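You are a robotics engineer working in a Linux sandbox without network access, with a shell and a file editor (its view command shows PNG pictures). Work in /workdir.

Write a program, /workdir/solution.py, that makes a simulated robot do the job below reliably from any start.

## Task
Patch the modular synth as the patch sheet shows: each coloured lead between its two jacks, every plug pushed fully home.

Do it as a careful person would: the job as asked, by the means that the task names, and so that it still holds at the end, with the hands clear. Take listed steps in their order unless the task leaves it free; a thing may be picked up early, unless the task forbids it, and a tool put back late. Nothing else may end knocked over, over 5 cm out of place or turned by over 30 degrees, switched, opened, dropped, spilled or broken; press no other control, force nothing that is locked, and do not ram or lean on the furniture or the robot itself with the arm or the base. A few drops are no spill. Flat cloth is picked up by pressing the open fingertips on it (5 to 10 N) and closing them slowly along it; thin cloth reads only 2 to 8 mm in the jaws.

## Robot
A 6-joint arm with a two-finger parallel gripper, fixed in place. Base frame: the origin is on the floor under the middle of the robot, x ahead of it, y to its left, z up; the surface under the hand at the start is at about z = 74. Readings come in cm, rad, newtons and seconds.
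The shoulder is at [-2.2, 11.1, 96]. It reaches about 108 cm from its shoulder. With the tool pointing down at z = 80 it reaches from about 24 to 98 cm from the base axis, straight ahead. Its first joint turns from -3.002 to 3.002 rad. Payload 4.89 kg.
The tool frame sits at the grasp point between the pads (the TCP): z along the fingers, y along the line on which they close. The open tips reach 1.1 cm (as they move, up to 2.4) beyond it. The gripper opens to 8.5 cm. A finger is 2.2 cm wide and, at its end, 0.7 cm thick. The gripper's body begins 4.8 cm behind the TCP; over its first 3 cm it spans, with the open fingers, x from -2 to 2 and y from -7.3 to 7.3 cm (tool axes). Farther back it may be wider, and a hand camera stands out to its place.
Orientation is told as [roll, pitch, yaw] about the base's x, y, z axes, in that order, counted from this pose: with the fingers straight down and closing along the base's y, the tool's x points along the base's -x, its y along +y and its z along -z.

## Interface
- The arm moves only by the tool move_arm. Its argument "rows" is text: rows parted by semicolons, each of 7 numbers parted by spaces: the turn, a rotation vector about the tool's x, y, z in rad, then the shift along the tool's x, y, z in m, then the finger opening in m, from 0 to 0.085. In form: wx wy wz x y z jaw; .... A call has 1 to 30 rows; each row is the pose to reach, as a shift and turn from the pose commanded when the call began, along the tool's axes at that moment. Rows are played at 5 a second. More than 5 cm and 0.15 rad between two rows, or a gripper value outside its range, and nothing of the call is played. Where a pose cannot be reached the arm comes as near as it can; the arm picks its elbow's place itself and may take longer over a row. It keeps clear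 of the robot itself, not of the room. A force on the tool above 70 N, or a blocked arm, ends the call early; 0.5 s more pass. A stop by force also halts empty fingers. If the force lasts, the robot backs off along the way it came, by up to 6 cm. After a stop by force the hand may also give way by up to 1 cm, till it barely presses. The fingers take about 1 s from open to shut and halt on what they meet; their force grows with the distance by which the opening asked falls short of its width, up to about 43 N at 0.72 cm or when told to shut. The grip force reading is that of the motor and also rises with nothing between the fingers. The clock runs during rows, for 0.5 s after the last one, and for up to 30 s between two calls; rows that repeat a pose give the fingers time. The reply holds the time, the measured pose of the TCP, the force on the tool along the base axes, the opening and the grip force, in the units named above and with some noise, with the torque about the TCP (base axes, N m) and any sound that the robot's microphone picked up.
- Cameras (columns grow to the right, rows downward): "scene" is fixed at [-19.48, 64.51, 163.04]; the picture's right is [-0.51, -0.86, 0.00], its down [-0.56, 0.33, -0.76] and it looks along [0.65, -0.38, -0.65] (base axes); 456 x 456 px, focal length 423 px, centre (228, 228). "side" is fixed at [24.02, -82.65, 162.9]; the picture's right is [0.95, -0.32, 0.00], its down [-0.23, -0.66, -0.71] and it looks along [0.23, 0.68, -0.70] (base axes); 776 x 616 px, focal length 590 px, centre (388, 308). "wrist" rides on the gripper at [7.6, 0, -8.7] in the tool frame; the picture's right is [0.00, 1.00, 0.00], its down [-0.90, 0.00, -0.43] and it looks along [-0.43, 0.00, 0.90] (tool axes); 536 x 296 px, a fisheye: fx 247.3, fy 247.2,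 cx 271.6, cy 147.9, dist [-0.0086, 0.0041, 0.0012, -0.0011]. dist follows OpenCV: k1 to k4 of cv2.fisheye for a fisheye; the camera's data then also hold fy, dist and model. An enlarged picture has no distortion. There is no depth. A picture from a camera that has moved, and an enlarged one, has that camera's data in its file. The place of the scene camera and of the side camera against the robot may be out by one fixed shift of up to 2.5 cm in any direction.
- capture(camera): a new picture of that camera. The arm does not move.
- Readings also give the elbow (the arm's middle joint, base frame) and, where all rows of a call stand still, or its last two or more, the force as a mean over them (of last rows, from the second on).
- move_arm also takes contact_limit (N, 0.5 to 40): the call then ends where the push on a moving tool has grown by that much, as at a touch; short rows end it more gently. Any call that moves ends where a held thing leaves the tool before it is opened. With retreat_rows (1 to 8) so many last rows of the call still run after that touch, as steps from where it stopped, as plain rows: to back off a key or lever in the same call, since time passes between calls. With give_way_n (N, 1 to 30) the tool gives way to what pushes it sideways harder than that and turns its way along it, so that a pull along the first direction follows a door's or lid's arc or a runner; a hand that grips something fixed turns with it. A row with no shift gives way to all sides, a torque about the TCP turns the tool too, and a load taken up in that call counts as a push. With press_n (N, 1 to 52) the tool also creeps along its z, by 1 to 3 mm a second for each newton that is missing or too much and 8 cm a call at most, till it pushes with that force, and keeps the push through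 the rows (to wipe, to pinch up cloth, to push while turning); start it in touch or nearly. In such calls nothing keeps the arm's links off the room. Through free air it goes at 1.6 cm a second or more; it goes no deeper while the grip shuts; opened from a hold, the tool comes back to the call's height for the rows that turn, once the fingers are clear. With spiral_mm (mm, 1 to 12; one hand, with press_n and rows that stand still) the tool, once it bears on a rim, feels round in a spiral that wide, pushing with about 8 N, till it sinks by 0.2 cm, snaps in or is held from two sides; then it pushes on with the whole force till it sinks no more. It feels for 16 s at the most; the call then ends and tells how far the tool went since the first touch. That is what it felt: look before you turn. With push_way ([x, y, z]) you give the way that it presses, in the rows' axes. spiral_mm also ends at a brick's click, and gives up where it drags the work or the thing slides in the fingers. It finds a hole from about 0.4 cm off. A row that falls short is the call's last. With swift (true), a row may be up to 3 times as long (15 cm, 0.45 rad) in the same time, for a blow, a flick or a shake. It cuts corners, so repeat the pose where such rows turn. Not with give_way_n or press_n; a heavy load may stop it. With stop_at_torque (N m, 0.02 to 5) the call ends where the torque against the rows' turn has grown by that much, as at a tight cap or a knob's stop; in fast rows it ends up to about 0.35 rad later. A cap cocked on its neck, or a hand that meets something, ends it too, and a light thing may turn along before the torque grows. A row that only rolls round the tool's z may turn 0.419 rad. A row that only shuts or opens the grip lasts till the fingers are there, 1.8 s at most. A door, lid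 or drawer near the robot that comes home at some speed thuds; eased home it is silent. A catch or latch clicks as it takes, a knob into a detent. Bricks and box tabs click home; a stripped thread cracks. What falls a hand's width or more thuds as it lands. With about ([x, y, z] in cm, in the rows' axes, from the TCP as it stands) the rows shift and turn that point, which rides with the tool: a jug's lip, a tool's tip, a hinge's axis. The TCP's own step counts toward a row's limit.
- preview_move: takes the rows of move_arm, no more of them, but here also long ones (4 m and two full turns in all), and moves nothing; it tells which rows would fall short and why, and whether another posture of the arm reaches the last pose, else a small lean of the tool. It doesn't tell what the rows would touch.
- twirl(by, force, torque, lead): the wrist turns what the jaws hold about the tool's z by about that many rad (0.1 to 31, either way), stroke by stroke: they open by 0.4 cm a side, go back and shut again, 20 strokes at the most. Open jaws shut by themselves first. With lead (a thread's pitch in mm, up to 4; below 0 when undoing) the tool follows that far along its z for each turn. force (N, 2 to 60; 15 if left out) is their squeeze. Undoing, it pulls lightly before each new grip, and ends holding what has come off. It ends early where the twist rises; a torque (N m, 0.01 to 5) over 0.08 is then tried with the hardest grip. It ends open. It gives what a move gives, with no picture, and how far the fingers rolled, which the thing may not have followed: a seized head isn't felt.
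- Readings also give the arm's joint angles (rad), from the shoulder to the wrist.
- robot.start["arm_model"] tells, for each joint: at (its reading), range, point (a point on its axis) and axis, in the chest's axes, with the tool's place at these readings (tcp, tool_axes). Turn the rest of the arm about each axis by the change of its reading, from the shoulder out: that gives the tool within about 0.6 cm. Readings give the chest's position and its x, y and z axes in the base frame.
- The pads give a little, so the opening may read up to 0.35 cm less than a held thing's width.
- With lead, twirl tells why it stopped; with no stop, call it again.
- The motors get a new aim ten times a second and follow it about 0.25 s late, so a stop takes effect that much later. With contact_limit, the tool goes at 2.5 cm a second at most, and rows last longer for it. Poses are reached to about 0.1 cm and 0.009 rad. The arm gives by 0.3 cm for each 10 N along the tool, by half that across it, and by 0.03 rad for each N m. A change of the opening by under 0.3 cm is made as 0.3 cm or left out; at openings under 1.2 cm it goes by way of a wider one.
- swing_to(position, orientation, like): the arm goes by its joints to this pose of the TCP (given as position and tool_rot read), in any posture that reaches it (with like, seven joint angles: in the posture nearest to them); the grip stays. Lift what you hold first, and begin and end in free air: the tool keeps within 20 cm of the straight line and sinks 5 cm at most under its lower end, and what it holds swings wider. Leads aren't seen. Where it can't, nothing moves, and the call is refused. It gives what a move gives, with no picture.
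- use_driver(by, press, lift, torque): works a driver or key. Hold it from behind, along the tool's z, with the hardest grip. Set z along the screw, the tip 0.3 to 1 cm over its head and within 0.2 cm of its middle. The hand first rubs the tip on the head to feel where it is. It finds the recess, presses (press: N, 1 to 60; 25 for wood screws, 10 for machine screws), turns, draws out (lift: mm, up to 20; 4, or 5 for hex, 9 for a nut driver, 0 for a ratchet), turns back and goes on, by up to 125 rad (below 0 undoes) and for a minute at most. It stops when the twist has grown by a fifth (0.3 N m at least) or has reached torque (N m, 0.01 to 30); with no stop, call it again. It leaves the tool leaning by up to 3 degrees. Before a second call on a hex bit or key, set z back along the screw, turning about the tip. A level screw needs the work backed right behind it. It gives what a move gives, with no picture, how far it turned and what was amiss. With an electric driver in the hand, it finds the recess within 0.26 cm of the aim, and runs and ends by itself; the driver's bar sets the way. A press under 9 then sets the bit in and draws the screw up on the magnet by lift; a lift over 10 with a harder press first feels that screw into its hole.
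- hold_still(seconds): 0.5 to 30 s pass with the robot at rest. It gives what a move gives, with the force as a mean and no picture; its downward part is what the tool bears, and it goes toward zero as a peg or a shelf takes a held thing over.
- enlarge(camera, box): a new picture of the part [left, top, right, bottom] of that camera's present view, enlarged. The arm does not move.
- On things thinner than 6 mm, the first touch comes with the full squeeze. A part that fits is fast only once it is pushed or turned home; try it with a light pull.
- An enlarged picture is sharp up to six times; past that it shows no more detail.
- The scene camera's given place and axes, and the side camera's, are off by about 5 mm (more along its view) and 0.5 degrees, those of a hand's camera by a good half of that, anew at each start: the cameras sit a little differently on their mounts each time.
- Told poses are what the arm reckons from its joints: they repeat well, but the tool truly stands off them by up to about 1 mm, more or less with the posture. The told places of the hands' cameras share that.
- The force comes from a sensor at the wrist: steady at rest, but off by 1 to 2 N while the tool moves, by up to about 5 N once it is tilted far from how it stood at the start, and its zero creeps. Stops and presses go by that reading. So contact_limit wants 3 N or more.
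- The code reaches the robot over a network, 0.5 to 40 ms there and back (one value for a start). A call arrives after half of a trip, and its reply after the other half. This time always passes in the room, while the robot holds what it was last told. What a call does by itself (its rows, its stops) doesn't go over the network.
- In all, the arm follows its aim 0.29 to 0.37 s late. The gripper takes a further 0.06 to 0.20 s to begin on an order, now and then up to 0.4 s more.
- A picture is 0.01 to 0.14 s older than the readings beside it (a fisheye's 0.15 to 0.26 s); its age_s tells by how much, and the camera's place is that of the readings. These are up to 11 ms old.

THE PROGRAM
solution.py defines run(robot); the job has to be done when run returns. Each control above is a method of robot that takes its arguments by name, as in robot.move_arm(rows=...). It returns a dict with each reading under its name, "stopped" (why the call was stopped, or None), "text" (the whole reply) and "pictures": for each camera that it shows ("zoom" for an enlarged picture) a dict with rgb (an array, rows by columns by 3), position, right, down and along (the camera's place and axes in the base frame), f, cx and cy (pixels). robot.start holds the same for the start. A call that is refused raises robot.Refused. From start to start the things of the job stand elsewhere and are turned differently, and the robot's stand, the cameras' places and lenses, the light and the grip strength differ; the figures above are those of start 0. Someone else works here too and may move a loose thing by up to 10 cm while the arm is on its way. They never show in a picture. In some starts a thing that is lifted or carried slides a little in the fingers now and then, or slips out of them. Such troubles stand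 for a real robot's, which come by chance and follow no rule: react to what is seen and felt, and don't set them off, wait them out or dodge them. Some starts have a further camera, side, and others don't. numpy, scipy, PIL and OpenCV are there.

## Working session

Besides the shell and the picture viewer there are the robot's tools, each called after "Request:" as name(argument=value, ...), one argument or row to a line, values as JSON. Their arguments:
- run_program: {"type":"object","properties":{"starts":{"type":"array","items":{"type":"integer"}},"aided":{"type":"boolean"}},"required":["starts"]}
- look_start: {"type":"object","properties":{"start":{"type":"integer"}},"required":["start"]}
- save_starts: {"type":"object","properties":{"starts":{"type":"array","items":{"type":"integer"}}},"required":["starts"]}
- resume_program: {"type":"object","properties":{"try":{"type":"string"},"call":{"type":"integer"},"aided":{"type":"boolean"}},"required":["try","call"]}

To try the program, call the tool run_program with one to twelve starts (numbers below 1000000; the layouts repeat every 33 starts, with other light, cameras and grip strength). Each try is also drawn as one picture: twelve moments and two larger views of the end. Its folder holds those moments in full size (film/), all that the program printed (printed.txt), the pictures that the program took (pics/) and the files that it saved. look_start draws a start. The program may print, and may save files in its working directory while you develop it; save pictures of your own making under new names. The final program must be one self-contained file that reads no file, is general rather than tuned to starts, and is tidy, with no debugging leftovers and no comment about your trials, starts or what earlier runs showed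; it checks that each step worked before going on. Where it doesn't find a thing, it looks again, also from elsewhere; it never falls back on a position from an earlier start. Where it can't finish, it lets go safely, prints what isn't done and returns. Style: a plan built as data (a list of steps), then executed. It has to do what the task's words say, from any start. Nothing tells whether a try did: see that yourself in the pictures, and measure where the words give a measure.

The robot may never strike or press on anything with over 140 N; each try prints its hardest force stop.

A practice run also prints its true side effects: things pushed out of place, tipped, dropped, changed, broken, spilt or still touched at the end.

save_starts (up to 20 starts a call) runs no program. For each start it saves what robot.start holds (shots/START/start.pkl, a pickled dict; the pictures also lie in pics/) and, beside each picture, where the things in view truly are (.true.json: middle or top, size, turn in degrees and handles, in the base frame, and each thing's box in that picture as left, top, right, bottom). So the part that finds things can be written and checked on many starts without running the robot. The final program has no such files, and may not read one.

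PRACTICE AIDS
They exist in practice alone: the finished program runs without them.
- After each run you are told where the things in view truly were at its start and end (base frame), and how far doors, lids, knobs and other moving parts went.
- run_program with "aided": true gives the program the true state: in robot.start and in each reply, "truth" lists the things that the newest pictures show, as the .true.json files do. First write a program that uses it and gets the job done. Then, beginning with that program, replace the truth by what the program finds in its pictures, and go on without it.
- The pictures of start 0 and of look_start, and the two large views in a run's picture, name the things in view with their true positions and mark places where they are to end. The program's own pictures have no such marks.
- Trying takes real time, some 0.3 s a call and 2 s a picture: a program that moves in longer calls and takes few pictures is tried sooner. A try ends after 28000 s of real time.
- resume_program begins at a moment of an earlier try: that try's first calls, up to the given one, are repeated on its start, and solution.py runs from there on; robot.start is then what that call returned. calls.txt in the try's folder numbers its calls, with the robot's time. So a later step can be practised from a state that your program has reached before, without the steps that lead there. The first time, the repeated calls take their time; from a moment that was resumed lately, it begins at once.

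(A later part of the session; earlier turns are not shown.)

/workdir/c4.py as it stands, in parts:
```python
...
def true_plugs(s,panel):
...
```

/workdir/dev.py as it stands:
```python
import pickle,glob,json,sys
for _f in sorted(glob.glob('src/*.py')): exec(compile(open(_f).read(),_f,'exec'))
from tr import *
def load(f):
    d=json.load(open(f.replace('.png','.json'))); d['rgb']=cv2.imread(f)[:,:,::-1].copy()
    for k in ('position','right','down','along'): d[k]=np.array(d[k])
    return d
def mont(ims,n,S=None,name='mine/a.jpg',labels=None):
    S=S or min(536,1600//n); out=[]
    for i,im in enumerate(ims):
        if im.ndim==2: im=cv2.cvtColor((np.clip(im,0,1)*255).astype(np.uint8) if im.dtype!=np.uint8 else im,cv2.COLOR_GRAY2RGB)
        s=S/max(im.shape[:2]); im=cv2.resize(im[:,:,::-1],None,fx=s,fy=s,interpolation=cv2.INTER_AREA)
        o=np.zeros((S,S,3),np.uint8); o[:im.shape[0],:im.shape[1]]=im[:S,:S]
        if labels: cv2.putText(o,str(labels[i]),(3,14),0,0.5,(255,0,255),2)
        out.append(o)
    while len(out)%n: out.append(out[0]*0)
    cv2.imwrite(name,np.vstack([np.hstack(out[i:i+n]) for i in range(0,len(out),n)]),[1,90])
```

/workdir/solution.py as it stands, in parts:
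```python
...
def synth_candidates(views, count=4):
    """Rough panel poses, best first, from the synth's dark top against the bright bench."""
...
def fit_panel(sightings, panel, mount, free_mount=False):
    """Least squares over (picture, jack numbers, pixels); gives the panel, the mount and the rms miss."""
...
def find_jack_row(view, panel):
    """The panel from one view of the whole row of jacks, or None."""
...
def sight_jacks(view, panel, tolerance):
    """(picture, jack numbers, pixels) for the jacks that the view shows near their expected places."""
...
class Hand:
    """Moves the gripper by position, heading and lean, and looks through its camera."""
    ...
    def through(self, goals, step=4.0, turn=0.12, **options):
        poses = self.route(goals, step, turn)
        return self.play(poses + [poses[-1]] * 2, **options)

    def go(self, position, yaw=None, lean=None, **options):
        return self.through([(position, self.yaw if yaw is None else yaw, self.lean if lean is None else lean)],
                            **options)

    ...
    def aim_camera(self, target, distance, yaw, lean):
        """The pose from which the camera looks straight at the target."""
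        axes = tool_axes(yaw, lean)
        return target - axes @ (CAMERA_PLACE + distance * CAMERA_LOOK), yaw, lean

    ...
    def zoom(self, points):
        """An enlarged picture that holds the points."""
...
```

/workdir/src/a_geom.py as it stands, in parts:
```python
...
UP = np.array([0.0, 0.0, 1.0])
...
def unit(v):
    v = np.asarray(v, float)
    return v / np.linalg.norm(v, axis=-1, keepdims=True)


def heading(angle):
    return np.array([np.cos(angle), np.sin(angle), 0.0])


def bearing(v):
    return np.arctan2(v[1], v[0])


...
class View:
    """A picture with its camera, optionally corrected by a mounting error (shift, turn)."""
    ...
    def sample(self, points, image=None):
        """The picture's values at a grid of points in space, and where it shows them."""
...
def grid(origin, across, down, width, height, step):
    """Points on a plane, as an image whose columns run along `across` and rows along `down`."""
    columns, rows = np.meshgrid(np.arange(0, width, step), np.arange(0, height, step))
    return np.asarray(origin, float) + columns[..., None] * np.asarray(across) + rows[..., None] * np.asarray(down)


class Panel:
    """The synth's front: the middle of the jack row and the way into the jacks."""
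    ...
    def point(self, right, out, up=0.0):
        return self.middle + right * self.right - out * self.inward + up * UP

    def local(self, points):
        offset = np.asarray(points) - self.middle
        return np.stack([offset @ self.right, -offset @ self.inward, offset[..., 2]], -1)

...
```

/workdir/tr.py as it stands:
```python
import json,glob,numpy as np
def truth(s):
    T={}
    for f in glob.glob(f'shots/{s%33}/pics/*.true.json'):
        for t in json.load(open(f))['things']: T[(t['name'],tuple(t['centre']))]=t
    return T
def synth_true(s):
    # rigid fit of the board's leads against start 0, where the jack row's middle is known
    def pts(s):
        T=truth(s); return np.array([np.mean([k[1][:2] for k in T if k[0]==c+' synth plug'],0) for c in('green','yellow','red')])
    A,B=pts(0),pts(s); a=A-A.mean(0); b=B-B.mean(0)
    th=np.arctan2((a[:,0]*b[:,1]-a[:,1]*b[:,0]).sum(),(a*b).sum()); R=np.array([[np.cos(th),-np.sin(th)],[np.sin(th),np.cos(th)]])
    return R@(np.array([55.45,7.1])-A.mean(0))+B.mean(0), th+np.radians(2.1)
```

View /workdir/mine/a.jpg

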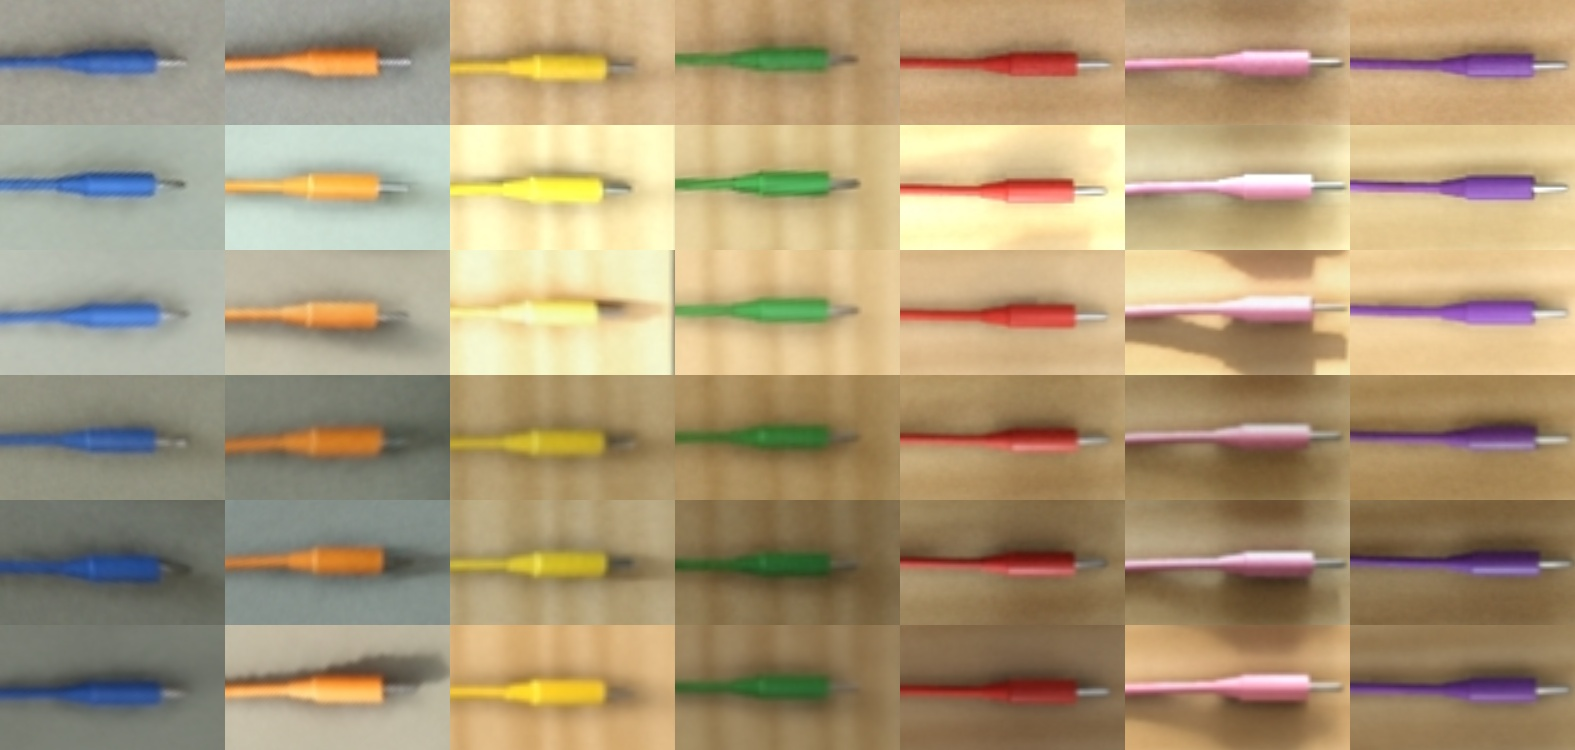

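```bash
cd /workdir; cat > src/c_plug.py <<'E'


# Colours as (log red/green, log blue/green).
GREY, WOOD = np.array([-0.02, -0.05]), np.array([0.15, -0.32])
COLOURS = {
    "blue": (-0.42, 0.48), "yellow": (0.13, -1.12), "green": (-0.56, -0.58), "red": (1.02, -0.14),
    "orange": (0.44, -0.78), "purple": (0.46, 0.66), "pink": (0.34, 0.14),
}

# A plug along its axis, counted from the barrel's front face: pin, barrel, then a tapering sleeve.
PIN_LENGTH, BARREL_LENGTH, BARREL_RADIUS = 1.4, 2.6, 0.475
SLEEVE_LENGTH, SLEEVE_RADII, CABLE_RADIUS = 1.1, (0.39, 0.27), 0.2


class Plug:
    """The middle of the barrel's front face and the way the pin points."""

    def __init__(self, face, axis):
        self.face, self.axis = np.array(face, float), unit(axis)
        self.yaw, self.rise = bearing(self.axis), np.arcsin(self.axis[2])

    def at(self, along):
        return self.face + np.multiply.outer(along, self.axis)


def chroma(rgb):
    logs = np.log(rgb.astype(np.float32) + 12)
    return logs[..., ::2] - logs[..., 1:2]


def likeness(tints, colour):
    """0 to 1: how far each tint has left the bench's tints in the direction of a lead's colour."""
    target = np.array(COLOURS[colour])
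    base = min(GREY, WOOD, key=lambda tint: np.linalg.norm(target - tint))
    way = target - base
    shift = tints - base
    along = shift @ way / (way @ way)
    off = np.abs(shift @ [-way[1], way[0]]) / (way @ way)
    aside = np.maximum(off - 0.08 / np.linalg.norm(way), 0) / np.maximum(along, 0.05)
    return (np.clip(along, 0, 1) * np.exp(-(aside / 0.33) ** 2) * np.clip(2 * (2.3 - along), 0, 1)).astype(np.float32)


def colour_map(view, colour):
    return likeness(chroma(cv2.GaussianBlur(view.rgb, (0, 0), 0.8)), colour)


def spot_plugs(view, colour, centre, size, height):
    """(score, plug) for each plug of that colour lying level at about that height, best first."""
    step = 0.1
    points = grid([centre[0] - size / 2, centre[1] - size / 2, height], [1, 0, 0], [0, 1, 0], size, size, step)
    evidence, seen = view.sample(points, colour_map(view, colour))
    evidence *= seen
    thick = cv2.erode(evidence, cv2.getStructuringElement(cv2.MORPH_ELLIPSE, (5, 5)))
    rows, columns = np.nonzero(thick > 0.12)
    if len(rows) == 0:
        return []
    smooth = cv2.GaussianBlur(evidence, (0, 0), 0.7)
    if len(rows) > 30000:
        rows, columns = rows[::3], columns[::3]
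    inside = [[(-1.0, 0.27), (-0.3, 0.27), (0.4, 0.27), (1.0, 0.27)],
              [(-1.0, -0.27), (-0.3, -0.27), (0.4, -0.27), (1.0, -0.27)],
              [(-1.6, 0.0), (-2.0, 0.0), (-2.3, 0.0)], [(1.05, -0.2), (1.05, 0.0), (1.05, 0.2)]]
    outside = [[(-2.2, 0.62), (-1.0, 0.75), (0.0, 0.75), (1.0, 0.75)],
               [(-2.2, -0.62), (-1.0, -0.75), (0.0, -0.75), (1.0, -0.75)],
               [(1.75, -0.25), (1.75, 0.0), (1.75, 0.25), (2.2, 0.0)]]
    padded = np.pad(smooth, 30)

    def level(probes, yaw):
        turned = np.array(probes) @ [[np.cos(yaw), np.sin(yaw)], [-np.sin(yaw), np.cos(yaw)]]
        return np.mean([padded[rows + 30 + dy, columns + 30 + dx] for dx, dy in np.round(turned / step).astype(int)], 0)

    yaws = np.radians(np.arange(0, 360, 5))
    scores = []
    for yaw in yaws:
        lit = np.array([level(probes, yaw) for probes in inside])
        dark = np.array([level(probes, yaw) for probes in outside])
        scores.append((0.7 * lit.min(0) + 0.3 * lit.mean(0) - 0.7 * dark.max(0) - 0.3 * dark.mean(0))
                      / (0.7 * lit.mean(0) + 0.3))
    best, best_yaw = np.max(scores, 0), yaws[np.argmax(scores, 0)]
    places, found = points[rows, columns], []
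    while best.max() > 0.3 and len(found) < 6:
        index = best.argmax()
        axis = heading(best_yaw[index])
        found.append((best[index], Plug(places[index] + axis * BARREL_LENGTH / 2, axis)))
        best[np.linalg.norm(places - places[index], axis=1) < 1.3] = 0
    return found


def outline(plug, eye):
    """Points on the plug's outline as seen from the eye, and the outward direction at each."""
    sight = unit(plug.at(-BARREL_LENGTH / 2) - eye)
    side = unit(np.cross(plug.axis, sight))
    ahead = unit(np.cross(sight, side))
    barrel = np.linspace(-0.25, 0.25 - BARREL_LENGTH, 8)
    sleeve = np.linspace(0.35, 0.85, 3)
    along = np.concatenate([barrel, -BARREL_LENGTH - sleeve * SLEEVE_LENGTH])
    radii = np.concatenate([np.full(8, BARREL_RADIUS), np.interp(sleeve, [0, 1], SLEEVE_RADII)])
    points = [plug.at(along) + sign * radii[:, None] * side for sign in (1, -1)]
    normals = [np.tile(sign * side, (len(along), 1)) for sign in (1, -1)]
    bulge = np.cross(side, plug.axis)
    bulge *= np.sign(bulge @ ahead)
    across = np.array([-0.7, -0.6, -0.5, 0.5, 0.6, 0.7])[:, None]
    points.append(plug.face + BARREL_RADIUS * (across * side + np.sqrt(1 - across ** 2) * bulge))
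    normals.append(np.tile(ahead, (len(across), 1)))
    return np.vstack(points), np.vstack(normals)


def edge_offsets(view, evidence, points, normals, reach):
    """How far out along each normal the colour ends, and how clearly it does."""
    step = 0.015
    offsets = np.arange(-reach - 0.15, reach + 0.15, step)
    profile, _ = view.sample(points[:, None] + offsets[None, :, None] * normals[:, None], evidence)
    fall = -ndimage.gaussian_filter1d(profile, 0.035 / step, axis=1, order=1)
    fall *= np.abs(offsets) <= reach
    peak = (fall * (1 - 0.3 * np.abs(offsets) / reach)).argmax(1)
    near = np.abs(offsets - offsets[peak, None]) < 0.09
    weight = np.maximum(fall, 0) * near
    return (weight ** 2 * offsets).sum(1) / ((weight ** 2).sum(1) + 1e-12), weight.sum(1)


def fit_plug(views, colour, plug):
    """Fit the plug's outline to several views; gives the plug and the share of its outline that matched."""
    maps = [colour_map(view, colour) for view in views]
    for reach in (0.45, 0.3, 0.2, 0.15):
        side = unit(np.cross(UP, plug.axis))
        lift = np.cross(plug.axis, side)
        edges = []
        for view, evidence in zip(views, maps):
            points, normals = outline(plug, view.position)
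            offsets, clarity = edge_offsets(view, evidence, points, normals, reach)
            clear = clarity > max(0.3 * np.percentile(clarity, 75), 0.05)
            edges.append((view.position, unit(points + offsets[:, None] * normals - view.position), normals, clear))

        def moved(x):
            axis = unit(plug.axis + x[3] * side + x[4] * lift)
            return Plug(plug.at(-BARREL_LENGTH / 2) + x[:3] + axis * BARREL_LENGTH / 2, axis)

        def misses(x):
            parts = []
            for eye, rays, normals, clear in edges:
                points = outline(moved(x), eye)[0] - eye
                parts.append(((points - rays * (points * rays).sum(1)[:, None]) * normals).sum(1) * clear)
            return np.concatenate(parts)

        change = least_squares(lambda x: np.concatenate([misses(x), 0.02 * x[:3], 0.05 * x[3:]]), np.zeros(5),
                               loss="cauchy", f_scale=reach / 5).x
        matched = (np.abs(misses(change)) < 0.07) & np.concatenate([edge[3] for edge in edges])
        plug = moved(change)
    return plug, matched.mean()
E
cat > c5.py <<'E'
exec(open('c4.py').read().split("if __name__")[0])
import time
for s in [1,6,10,13,18,21,25,28,32,34]:
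    p=pickle.load(open(f'runs/009_start{s}/pics.pkl','rb')); m,y,mount=p['row']['state']; panel=Panel(m,y); TP=true_plugs(s,panel); o=''; t0=time.time()
    for c in COLOURS:
        good=[];bad=[]
        for i,r in enumerate((-48,0,48)):
            v=View(p['sv%d'%i],mount)
            for sc,pl in spot_plugs(v,c,panel.point(r,0),70,75):
                e=min(np.linalg.norm((pl.at(-1.15)-P)[:2])+5*(pl.axis@d<.9) for cc,P,d in TP if cc==c)
                if e<1.0: good.append('%.2f'%sc)
                else: bad.append('%.2f@%d,%d'%(sc,*panel.local(pl.face)[:2]))
        o+=f' {c[:3]} '+','.join(good)+(' BAD['+' '.join(bad[:3])+']' if bad else '')
    print(s,o,round(time.time()-t0,1))
E
python3 c5.py
```

```text
1  blu 0.86,0.86 BAD[0.56@-50,3 0.53@-44,4 0.53@-46,6] yel 0.80,0.79 BAD[0.60@41,3 0.56@37,3 0.51@37,-9] gre 0.86,0.86 BAD[0.55@-37,4 0.49@-42,4 0.48@-41,-9] red 0.84,0.84 BAD[0.61@-72,24 0.60@-61,24 0.36@-65,24] ora 0.79,0.77 BAD[0.34@-69,-27 0.34@-25,22 0.30@29,14] pur  BAD[0.87@-39,10 0.87@-39,14 0.55@-22,14] pin  BAD[0.61@-22,10 0.53@-75,16 0.52@-23,14] 3.0
6  blu 0.88,0.86 BAD[0.57@-49,6 0.55@-52,7 0.53@-53,5] yel 0.79,0.78 BAD[0.61@37,4 0.60@41,4 0.54@36,3] gre 0.85,0.84 BAD[0.55@-37,4 0.53@-42,4 0.45@-41,1] red 0.84,0.83 BAD[0.39@-13,-14 0.31@-75,22 0.31@-74,-23] ora 0.97,0.97 BAD[0.42@-67,-29 0.33@-70,-26 0.32@-20,21] pur  BAD[0.89@-39,10 0.88@-39,14 0.51@-21,14] pin  BAD[0.57@-22,10 0.52@-22,14 0.48@-23,9] 2.5
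10  blu 0.87,0.84 BAD[0.55@-51,-3 0.54@-53,-1 0.51@-57,-4] yel 0.73,0.72 BAD[0.61@49,-3 0.56@37,3 0.56@53,-3] gre 0.86,0.83 BAD[0.55@-37,4 0.50@-41,4 0.49@-41,0] red 0.80,0.73 BAD[0.33@-76,-20 0.77@-13,-33 0.55@-17,-32] ora 0.65,0.62 BAD[0.32@-22,24 0.68@-16,-30 0.33@5,23] pur 0.89 BAD[0.88@-39,14 0.51@-22,14 0.49@-23,9] pin  BAD[0.57@-22,10 0.47@-23,9 0.45@-22,14] 2.9
13  blu 0.77,0.77 BAD[0.57@-57,-2 0.56@-60,-2 0.51@-61,-6] yel 0.82,0.81 BAD[0.62@38,4 0.61@41,3 0.50@36,3] gre 0.82,0.81 BAD[0.56@-42,4 0.54@-37,4 0.45@-41,1] red  BAD[0.60@-73,-23 0.43@-68,-22 0.31@-76,-19] ora 0.93,0.87 BAD[0.44@61,3 0.43@62,-10 0.39@58,-9] pur 0.77 BAD[0.78@-40,9 0.53@-23,9 0.51@-22,14] pin 0.85 BAD[0.45@-76,14 0.45@-68,14 0.37@-21,13] 2.7
18  blu 0.83,0.79 BAD[0.53@-49,-6 0.53@-51,-4 0.53@-55,-7] yel 0.34,0.31 BAD[0.37@37,4 0.31@42,2] gre 0.84,0.83 BAD[0.54@-42,3 0.53@-37,4 0.46@-41,1] red 0.84,0.81 BAD[0.53@-74,-23 0.34@-13,-14 0.52@9,14] ora 0.77,0.72 BAD[0.38@-69,-26 0.34@29,-2 0.35@55,15] pur 0.87 BAD[0.89@-39,10 0.53@-22,14 0.46@-21,13] pin  BAD[0.63@-22,10 0.50@-22,14 0.48@-22,9] 2.5
21  blu 0.85,0.83 BAD[0.56@-51,0 0.54@-49,-1 0.53@-52,0] yel 0.77,0.74 BAD[0.60@41,4 0.56@37,4 0.55@37,3] gre 0.86,0.85 BAD[0.57@-37,4 0.56@-42,3 0.49@-41,0] red 0.82,0.80 BAD[0.30@-74,22 0.56@9,14 0.55@9,10] ora 0.89,0.84 BAD[0.37@-68,-26 0.31@-13,-10 0.31@24,25] pur  BAD[0.90@-39,14 0.88@-39,9 0.50@-21,14] pin  BAD[0.56@-23,9 0.48@-22,14 0.42@-36,14] 2.6
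25  blu 0.89,0.89 BAD[0.55@-55,20 0.52@-51,20 0.43@-55,19] yel 0.77,0.75 BAD[0.60@41,3 0.56@37,4 0.48@41,-9] gre 0.83,0.83 BAD[0.59@-41,-9 0.57@-37,-9 0.45@-38,5] red  BAD[0.68@-73,-23 0.61@-68,-23 0.42@-12,-14] ora 0.93,0.91 BAD[0.31@-20,21 0.30@-38,21 0.39@29,14] pur 0.79,0.77 BAD[0.39@-35,10 0.38@-35,14 0.32@-22,14] pin  BAD[0.64@-39,10 0.63@-22,10 0.59@-22,14] 2.5
28  blu 0.89,0.89 BAD[0.57@-54,6 0.53@-48,6 0.53@-51,9] yel 0.74,0.70 BAD[0.59@41,3 0.56@37,4 0.52@37,2] gre 0.89,0.87 BAD[0.57@-37,4 0.55@-42,3 0.49@-41,1] red 0.79,0.78 BAD[0.42@-60,22 0.41@-72,22 0.33@-76,15] ora 0.70,0.69 BAD[0.31@-67,-25 0.76@-7,-32 0.58@-11,-31] pur 0.85 BAD[0.85@-39,9 0.50@-22,14 0.45@-36,10] pin  BAD[0.64@-22,10 0.55@-23,14 0.47@-76,14] 2.7
32  blu 0.83,0.83 BAD[0.62@-61,8 0.61@-63,8 0.57@-65,5] yel 0.85,0.84 BAD[0.63@41,3 0.60@37,4 0.51@41,-9] gre 0.85,0.85 BAD[0.55@-38,5 0.54@-42,3 0.53@-37,-9] red 0.70,0.63 BAD[0.34@-75,-22 0.52@9,10 0.50@10,13] ora 0.91,0.88 BAD[0.42@-67,-27 0.31@-63,24 0.38@29,13] pur  BAD[0.79@-39,14 0.79@-40,9 0.52@-23,14] pin  BAD[0.62@-22,10 0.52@-21,13 0.47@-22,14] 2.8
34  blu 0.87,0.86 BAD[0.60@-46,6 0.59@-47,5 0.58@-44,4] yel 0.76,0.76 BAD[0.61@41,3 0.60@37,4 0.52@37,-9] gre 0.85,0.84 BAD[0.55@-37,4 0.51@-42,4 0.46@-37,-9] red 0.80,0.77 BAD[0.67@-72,23 0.56@-61,23 0.38@-68,24] ora 0.72,0.68 BAD[0.34@-69,-28 0.31@-73,-24 0.38@28,14] pur  BAD[0.88@-40,14 0.85@-40,10 0.56@-22,14] pin 0.78 BAD[0.60@-22,10 0.52@-22,14 0.51@-67,16] 2.9
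```

```bash
cd /workdir; cat > t2.py <<'E'
import pickle
def setup(robot):
    hand=Hand(robot)
    views=[View(p) for k,p in robot.start['pictures'].items() if k!='wrist']
    hand.go(hand.position*[1,1,0]+[0,0,112])
    for panel in synth_candidates(views):
        hand.through([hand.aim_camera(panel.middle,36,panel.yaw,np.radians(30))])
        v=hand.zoom([panel.point(r,0,u) for r in(-27,0,27) for u in (-6,6)])
        panel=find_jack_row(v,panel)
        if panel: break
    S=[sight_jacks(v,panel,0.5)]
    for i,(r,dist,dy,lean) in enumerate([(0,22,0,35),(-12,20,45,15),(12,20,-45,15),(14,17,0,0),(0,17,0,0),(-14,17,0,0)]):
        hand.through([hand.aim_camera(panel.point(r,0),dist,panel.yaw+np.radians(dy),np.radians(lean))])
        v=hand.zoom([panel.point(r+a,0,u) for a in(-7.5,7.5) for u in (-1,1)])
        S.append(sight_jacks(v,panel,1.0))
        panel,hand.mount,miss=fit_panel(S,panel,hand.mount,True)
    return hand,panel
E
cat > t3.py <<'E'
def run(robot):
    hand,panel=setup(robot); pics={}
    hand.go(panel.point(0,10,12))
    for c,r,o,a in [('pink',38,12,-90),('yellow',39.6,-12.5,0),('red',-6.5,12,90),('purple',-38,12,90),('green',-39.6,-12.5,0)]:
        P=panel.point(r,o,-9.3); yaw=panel.yaw+np.radians(a); hand.go(hand.position*[1,1,0]+[0,0,98])
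        for k,sd in enumerate((-6,6)):
            hand.go(P-heading(yaw)*3+heading(yaw+np.pi/2)*sd+UP*17,yaw,0)
            pics[c+str(k)]=hand.zoom([P+[a,b,0] for a in(-5,5) for b in(-5,5)]).picture
    hand.go(hand.position*[1,1,0]+[0,0,100])
    hand.through([hand.aim_camera(panel.point(31,12,-9),30,panel.yaw,np.radians(42))])
    pics['low']=hand.zoom([panel.point(31+a,12,-9+b) for a in(-13,13) for b in(-3,3)]).picture
    pics['low']['state']=(panel.middle,panel.yaw,hand.mount)
    pickle.dump(pics,open('pics.pkl','wb'))
E
cat src/*.py t2.py t3.py > solution.py
```

```text
(no output)
```

Request:
run_program(
  starts=[0,18],
)

```text
start 0: the program ran to its end; ended at 62 s after 44 calls; force stops 0; side effects: none; picture: runs/010_start0/film.png
truly, at the start (base frame, cm): blue synth lead middle [67.9, 59.9, 74.2]; blue synth plug middle [76.0, 66.5, 74.5], turned 72.0 degrees; blue synth plug middle [78.0, 62.8, 74.5], turned 28.0 degrees; yellow synth lead middle [59.1, -32.4, 75.1]; yellow synth plug middle [69.3, -29.9, 75.4], turned -34.0 degrees; yellow synth plug middle [69.4, -34.1, 75.4], turned -73.0 degrees; green synth lead middle [56.1, 46.6, 75.1]; green synth plug middle [66.3, 49.0, 75.4], turned 83.0 degrees; green synth plug middle [66.5, 44.8, 75.4], turned -55.0 degrees; red synth lead middle [43.5, 3.6, 75.1]; red synth plug middle [41.0, 13.8, 75.4], turned 163.0 degrees; red synth plug middle [45.2, 14.0, 75.4], turned 169.0 degrees; orange synth lead middle [60.6, -54.8, 74.2]; orange synth plug middle [68.9, -48.4, 74.5], turned -23.0 degrees; orange synth plug middle [70.7, -52.2, 74.5], turned -52.0 degrees; purple synth lead middle [42.3, 35.1, 75.1]
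truly, at the end (base frame, cm): blue synth lead middle [67.9, 59.9, 74.2]; blue synth plug middle [76.0, 66.5, 74.5], turned 72.0 degrees; blue synth plug middle [78.0, 62.8, 74.5], turned 28.0 degrees; yellow synth lead middle [59.1, -32.4, 75.1]; yellow synth plug middle [69.3, -29.9, 75.4], turned -34.0 degrees; yellow synth plug middle [69.4, -34.1, 75.4], turned -73.0 degrees; green synth lead middle [56.1, 46.6, 75.1]; green synth plug middle [66.3, 49.0, 75.4], turned 83.0 degrees; green synth plug middle [66.5, 44.8, 75.4], turned -55.0 degrees; red synth lead middle [43.5, 3.6, 75.1]; red synth plug middle [41.0, 13.8, 75.4], turned 163.0 degrees; red synth plug middle [45.2, 14.0, 75.4], turned 169.0 degrees; orange synth lead middle [60.6, -54.8, 74.2]; orange synth plug middle [68.9, -48.4, 74.5], turned -23.0 degrees; orange synth plug middle [70.7, -52.2, 74.5], turned -52.0 degrees; purple synth lead middle [42.3, 35.1, 75.1]

start 18: the program ran to its end; ended at 64 s after 44 calls; force stops 0; side effects: none; picture: runs/010_start18/film.png
truly, at the start (base frame, cm): blue synth lead middle [18.7, 83.7, 74.2]; blue synth plug middle [19.5, 94.1, 74.5], turned 118.0 degrees; blue synth plug middle [23.6, 93.0, 74.5], turned 74.0 degrees; yellow synth lead middle [78.2, 11.0, 75.1]; yellow synth plug middle [84.0, 19.8, 75.4], turned 1.0 degrees; yellow synth plug middle [86.9, 16.8, 75.4], turned -32.0 degrees; green synth lead middle [22.2, 66.9, 75.1]; green synth plug middle [28.1, 75.6, 75.4], turned 126.0 degrees; green synth plug middle [31.1, 72.7, 75.4], turned -13.0 degrees; red synth lead middle [42.3, 26.7, 75.1]; red synth plug middle [33.5, 32.6, 75.4], turned -153.0 degrees; red synth plug middle [36.5, 35.5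, 75.4], turned -148.0 degrees; orange synth lead middle [81.4, -8.4, 74.2]; orange synth plug middle [90.3, -2.9, 74.5], turned -28.0 degrees; orange synth plug middle [91.7, -6.8, 74.5], turned -58.0 degrees; purple synth lead middle [20.0, 49.1, 75.1]
truly, at the end (base frame, cm): blue synth lead middle [18.7, 83.7, 74.2]; blue synth plug middle [19.5, 94.1, 74.5], turned 118.0 degrees; blue synth plug middle [23.6, 93.0, 74.5], turned 74.0 degrees; yellow synth lead middle [78.2, 11.0, 75.1]; yellow synth plug middle [84.0, 19.8, 75.4], turned 1.0 degrees; yellow synth plug middle [86.9, 16.8, 75.4], turned -32.0 degrees; green synth lead middle [22.2, 66.9, 75.1]; green synth plug middle [28.1, 75.6, 75.4], turned 126.0 degrees; green synth plug middle [31.1, 72.7, 75.4], turned -13.0 degrees; red synth lead middle [42.3, 26.7, 75.1]; red synth plug middle [33.5, 32.6, 75.4], turned -153.0 degrees; red synth plug middle [36.5, 35.5, 75.4], turned -148.0 degrees; orange synth lead middle [81.4, -8.4, 74.2]; orange synth plug middle [90.3, -2.9, 74.5], turned -28.0 degrees; orange synth plug middle [91.7, -6.8, 74.5], turned -58.0 degrees; purple synth lead middle [20.0, 49.1, 75.1]
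```

```bash
cd /workdir; python3 -c "
exec(open('dev.py').read())
ims=[]
for s in (0,18):
    p=pickle.load(open(f'runs/010_start{s}/pics.pkl','rb')); ims+=[p[k]['rgb'] for k in ('pink0','pink1','low','yellow0')]
mont(ims,4)"
```

```text
(no output)
```

View /workdir/mine/a.jpg

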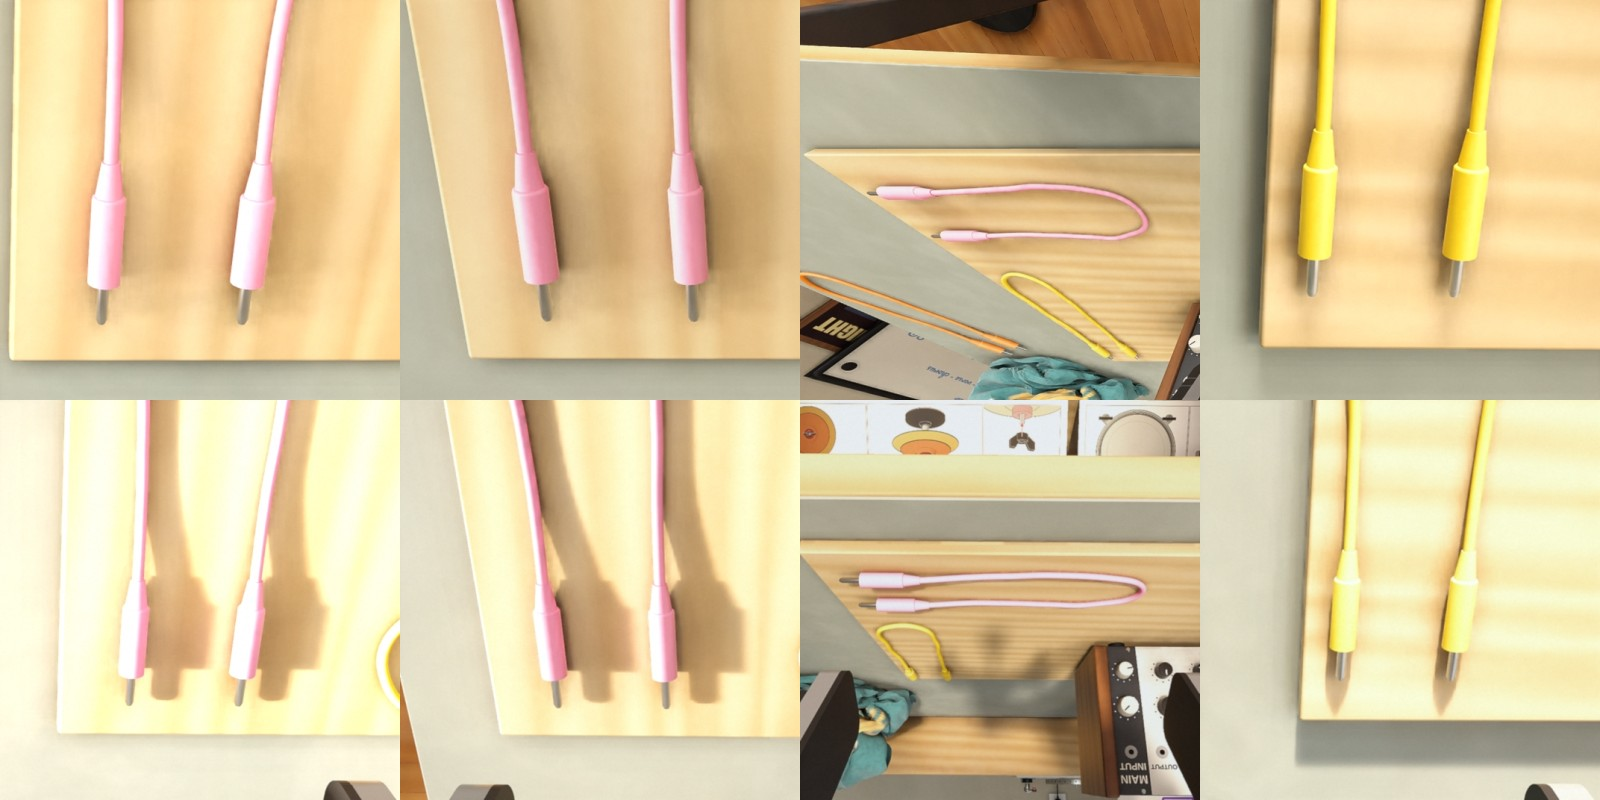

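```bash
cd /workdir; ls; wc -l src/*.py *.py; cat src/a_geom.py src/b_synth.py
```

```text
base.py
c1.py
c2.py
c3.py
c4.py
c5.py
dev.py
g1.py
g2.py
lay.py
mine
mont.py
pics
runs
sh.py
shots
solution.py
src
start0
t1.py
t2.py
t3.py
tr.py
   99 src/a_geom.py
  118 src/b_synth.py
  149 src/c_plug.py
   98 src/e_hand.py
   54 base.py
   14 c1.py
    8 c2.py
   17 c3.py
   24 c4.py
   14 c5.py
   17 dev.py
   17 g1.py
   10 g2.py
   13 lay.py
   16 mont.py
    9 sh.py
  494 solution.py
   16 t1.py
   17 t2.py
   13 t3.py
   13 tr.py
 1230 total
import numpy as np
import cv2
from scipy import ndimage
from scipy.optimize import least_squares
from scipy.spatial.transform import Rotation

UP = np.array([0.0, 0.0, 1.0])
TOOL_DOWN = np.diag([-1.0, 1.0, -1.0])
TABLE_Z = 74.0
SYNTH_TOP_Z = 88.0
TOP_LENGTH, TOP_DEPTH = 43.0, 10.0
JACKS, JACK_PITCH, JACK_BELOW_TOP = 16, 2.65, 3.3


def unit(v):
    v = np.asarray(v, float)
    return v / np.linalg.norm(v, axis=-1, keepdims=True)


def heading(angle):
    return np.array([np.cos(angle), np.sin(angle), 0.0])


def bearing(v):
    return np.arctan2(v[1], v[0])


def wrap(angle):
    return (angle + np.pi) % (2 * np.pi) - np.pi


def tool_axes(yaw, lean=0.0):
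    """Fingers down, camera trailing the heading yaw; lean tips the fingers forward along it."""
    return Rotation.from_euler("yz", [-lean, yaw]).as_matrix() @ TOOL_DOWN


class View:
    """A picture with its camera, optionally corrected by a mounting error (shift, turn)."""

    def __init__(self, picture, mount=None):
        self.picture = picture
        self.rgb = picture["rgb"]
        self.position = np.array(picture["position"], float)
        self.axes = np.column_stack([picture["right"], picture["down"], picture["along"]])
        if mount is not None:
            self.position = self.position + self.axes @ mount[:3]
            self.axes = self.axes @ Rotation.from_rotvec(mount[3:]).as_matrix()
        self.focal = np.array([picture["f"], picture.get("fy", picture["f"])])
        self.centre = np.array([picture["cx"], picture["cy"]]) - 0.5
        self.dist = picture["dist"] if picture.get("model") == "fisheye" else None

    def project(self, points):
        q = (np.asarray(points, float) - self.position) @ self.axes
        if self.dist is None:
            return self.centre + self.focal * q[..., :2] / np.maximum(q[..., 2:], 1e-3)
        radius = np.hypot(q[..., :1], q[..., 1:2]) + 1e-9
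        angle = np.arctan2(radius, q[..., 2:])
        bent = angle * (1 + sum(k * angle ** (2 * i + 2) for i, k in enumerate(self.dist)))
        return self.centre + self.focal * bent * q[..., :2] / radius

    def ray(self, pixels):
        xy = (np.asarray(pixels, float) - self.centre) / self.focal
        return unit(np.concatenate([xy, np.ones_like(xy[..., :1])], -1)) @ self.axes.T

    def sample(self, points, image=None):
        """The picture's values at a grid of points in space, and where it shows them."""
        image = self.rgb if image is None else image
        uv = self.project(points).astype(np.float32)
        height, width = image.shape[:2]
        seen = (uv[..., 0] >= 0) & (uv[..., 0] <= width - 1) & (uv[..., 1] >= 0) & (uv[..., 1] <= height - 1)
        return cv2.remap(image, uv[..., 0], uv[..., 1], cv2.INTER_LINEAR, borderMode=cv2.BORDER_REPLICATE), seen


def grid(origin, across, down, width, height, step):
    """Points on a plane, as an image whose columns run along `across` and rows along `down`."""
    columns, rows = np.meshgrid(np.arange(0, width, step), np.arange(0, height, step))
    return np.asarray(origin, float) + columns[..., None] * np.asarray(across) + rows[..., None] * np.asarray(down)


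class Panel:
    """The synth's front: the middle of the jack row and the way into the jacks."""

    def __init__(self, middle, yaw):
        self.middle, self.yaw = np.array(middle, float), yaw
        self.inward = heading(yaw)
        self.right = heading(yaw - np.pi / 2)

    def point(self, right, out, up=0.0):
        return self.middle + right * self.right - out * self.inward + up * UP

    def local(self, points):
        offset = np.asarray(points) - self.middle
        return np.stack([offset @ self.right, -offset @ self.inward, offset[..., 2]], -1)

    def offset(self, jack):
        return (jack - (JACKS - 1) / 2) * JACK_PITCH

    def jack(self, jack):
        return self.point(self.offset(jack), 0.0)


def synth_candidates(views, count=4):
    """Rough panel poses, best first, from the synth's dark top against the bright bench."""
    points = grid([-60, -120, SYNTH_TOP_Z], [1, 0, 0], [0, 1, 0], 190, 240, 1.0)
    total, weight = np.zeros(points.shape[:2]), np.zeros(points.shape[:2])
    for view in views:
        smooth = cv2.GaussianBlur(view.rgb, (0, 0), 1.0).astype(np.float32)
        rgb, seen = view.sample(points, smooth)
        value = rgb.max(-1)
        colourful = (value - rgb.min(-1)) / (value + 20)
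        bright = np.percentile(smooth.max(-1), 75)
        total += seen * np.clip((0.75 - value / bright) * 6, 0, 1) * np.clip((0.4 - colourful) * 6, 0, 1)
        weight += seen
    reach = np.hypot(points[..., 0], points[..., 1])
    dark = np.where(weight > 0, total / np.maximum(weight, 1), 0.4).astype(np.float32)
    x, y = np.meshgrid(np.arange(-32, 33), np.arange(-32, 33))
    yaws = np.radians(np.arange(0, 180, 2))
    scores = []
    for yaw in yaws:
        depth, length = np.abs(x * np.cos(yaw) + y * np.sin(yaw)), np.abs(y * np.cos(yaw) - x * np.sin(yaw))
        outside = np.maximum(depth - TOP_DEPTH / 2, length - TOP_LENGTH / 2)
        top, rim = np.clip(0.5 - outside, 0, 1), np.clip(outside, 0, 1) * np.clip(6 - outside, 0, 1)
        score = cv2.filter2D(dark, -1, (top / top.sum() - rim / rim.sum()).astype(np.float32))
        scores.append(np.where((reach > 40) & (reach < 105), score, -1))
    best, best_yaw = np.max(scores, 0), np.argmax(scores, 0)
    panels = []
    for _ in range(count):
        cell = np.unravel_index(best.argmax(), best.shape)
        centre, yaw = points[cell], yaws[best_yaw[cell]]
        if heading(yaw) @ centre < 0:
            yaw -= np.pi
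        panels.append(Panel(centre - heading(yaw) * TOP_DEPTH / 2 - JACK_BELOW_TOP * UP, yaw))
        best[np.linalg.norm(points - centre, axis=-1) < 15] = -1
    return panels


def jack_spots(view, panel, step, span=8.0):
    """Pixels where the view shows a ring round a dark hole, with their match scores."""
    half = JACKS * JACK_PITCH / 2 + span
    points = grid(panel.point(-half, 0, span), panel.right, -UP, 2 * half, 2 * span, step)
    grey = cv2.cvtColor(view.rgb, cv2.COLOR_RGB2GRAY).astype(np.float32)
    front, seen = view.sample(points, cv2.GaussianBlur(grey, (0, 0), 0.7))
    size = int(0.5 / step)
    radius = np.hypot(*np.meshgrid(*[np.arange(-size, size + 1) * step] * 2))
    ring = np.clip((radius - 0.21) / (2 * step) + 0.5, 0, 1).astype(np.float32)
    disc = (radius < 0.44).astype(np.float32)
    kernel = disc * (ring - (ring * disc).sum() / disc.sum())
    mean = cv2.filter2D(front, -1, disc / disc.sum())
    spread = np.sqrt(np.maximum(cv2.filter2D(front ** 2, -1, disc / disc.sum()) - mean ** 2, 0) + 9)
    match = cv2.filter2D(front, -1, kernel) / (spread * np.sqrt(disc.sum() * (kernel ** 2).sum()))
    match *= ndimage.minimum_filter(seen, 2 * size + 1, mode="constant")
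    spots, scores = [], []
    for row, column in np.argwhere((match > 0.72) & (match == ndimage.maximum_filter(match, size))):
        patch = match[row - 1:row + 2, column - 1:column + 2]
        dx = (patch[1, 2] - patch[1, 0]) / (2 * (2 * patch[1, 1] - patch[1, 0] - patch[1, 2]) + 1e-9)
        dy = (patch[2, 1] - patch[0, 1]) / (2 * (2 * patch[1, 1] - patch[0, 1] - patch[2, 1]) + 1e-9)
        spots.append(points[row, column] + step * (dx * panel.right - dy * UP))
        scores.append(patch[1, 1])
    return np.reshape(spots, (-1, 3)), np.array(scores)


def fit_panel(sightings, panel, mount, free_mount=False):
    """Least squares over (picture, jack numbers, pixels); gives the panel, the mount and the rms miss."""
    def unpack(x):
        return Panel(x[:3], x[3]), (x[4:] if free_mount else mount)

    def misses(x):
        trial, trial_mount = unpack(x)
        parts = []
        for picture, jacks, pixels in sightings:
            view = View(picture, trial_mount)
            places = trial.middle + np.outer(trial.offset(jacks), trial.right)
            reach = np.linalg.norm(places - view.position, axis=1, keepdims=True)
            parts.append(((view.project(places) - pixels) / view.focal * reach).ravel())
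        return np.concatenate(parts)

    def residuals(x):
        prior = x[4:] / np.repeat([0.3, 0.006], 3) * 0.03 if free_mount else []
        return np.concatenate([misses(x), prior])

    first = np.concatenate([panel.middle, [panel.yaw], mount if free_mount else []])
    best = least_squares(residuals, first, loss="soft_l1", f_scale=0.05, x_scale="jac").x
    return *unpack(best), np.sqrt(np.mean(misses(best) ** 2))


def find_jack_row(view, panel):
    """The panel from one view of the whole row of jacks, or None."""
    spots, _ = jack_spots(view, panel, 0.07)
    flat = panel.local(spots)[:, [0, 2]]
    best = []
    for first in flat:
        for last in flat[flat[:, 0] > first[0] + 0.7 * (JACKS - 1) * JACK_PITCH]:
            along = unit(last - first)
            in_line = np.abs((flat - first) @ [-along[1], along[0]]) < 0.2
            row = np.flatnonzero(in_line & (flat[:, 0] >= first[0]) & (flat[:, 0] <= last[0]))
            row = row[np.argsort(flat[row, 0])]
            gaps = np.diff(flat[row, 0])
            steps = np.round(gaps / np.median(gaps))
            even = np.abs(gaps / np.median(gaps) - steps).max() < 0.35 and steps.min() >= 1
            if even and steps.sum() == JACKS - 1 and len(row) > max(len(best), 0.7 * JACKS):
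                best, jacks = row, np.concatenate([[0], np.cumsum(steps)])
    if len(best) == 0:
        return None
    found, _, miss = fit_panel([(view.picture, jacks, view.project(spots[best]))], panel, None)
    return found if miss < 0.08 and abs(found.middle[2] - panel.middle[2]) < 4 else None


def sight_jacks(view, panel, tolerance):
    """(picture, jack numbers, pixels) for the jacks that the view shows near their expected places."""
    spots, scores = jack_spots(view, panel, 0.03, span=tolerance + 0.6)
    local = panel.local(spots)
    jacks = np.round(local[:, 0] / JACK_PITCH + (JACKS - 1) / 2)
    miss = np.column_stack([local[:, 0] - panel.offset(jacks), local[:, 2]])
    good = (np.linalg.norm(miss, axis=1) < tolerance) & (jacks >= 0) & (jacks < JACKS) & (scores > 0.8)
    if good.any():
        good &= np.linalg.norm(miss - np.median(miss[good], axis=0), axis=1) < 0.35
    return view.picture, jacks[good], view.project(spots[good])
```

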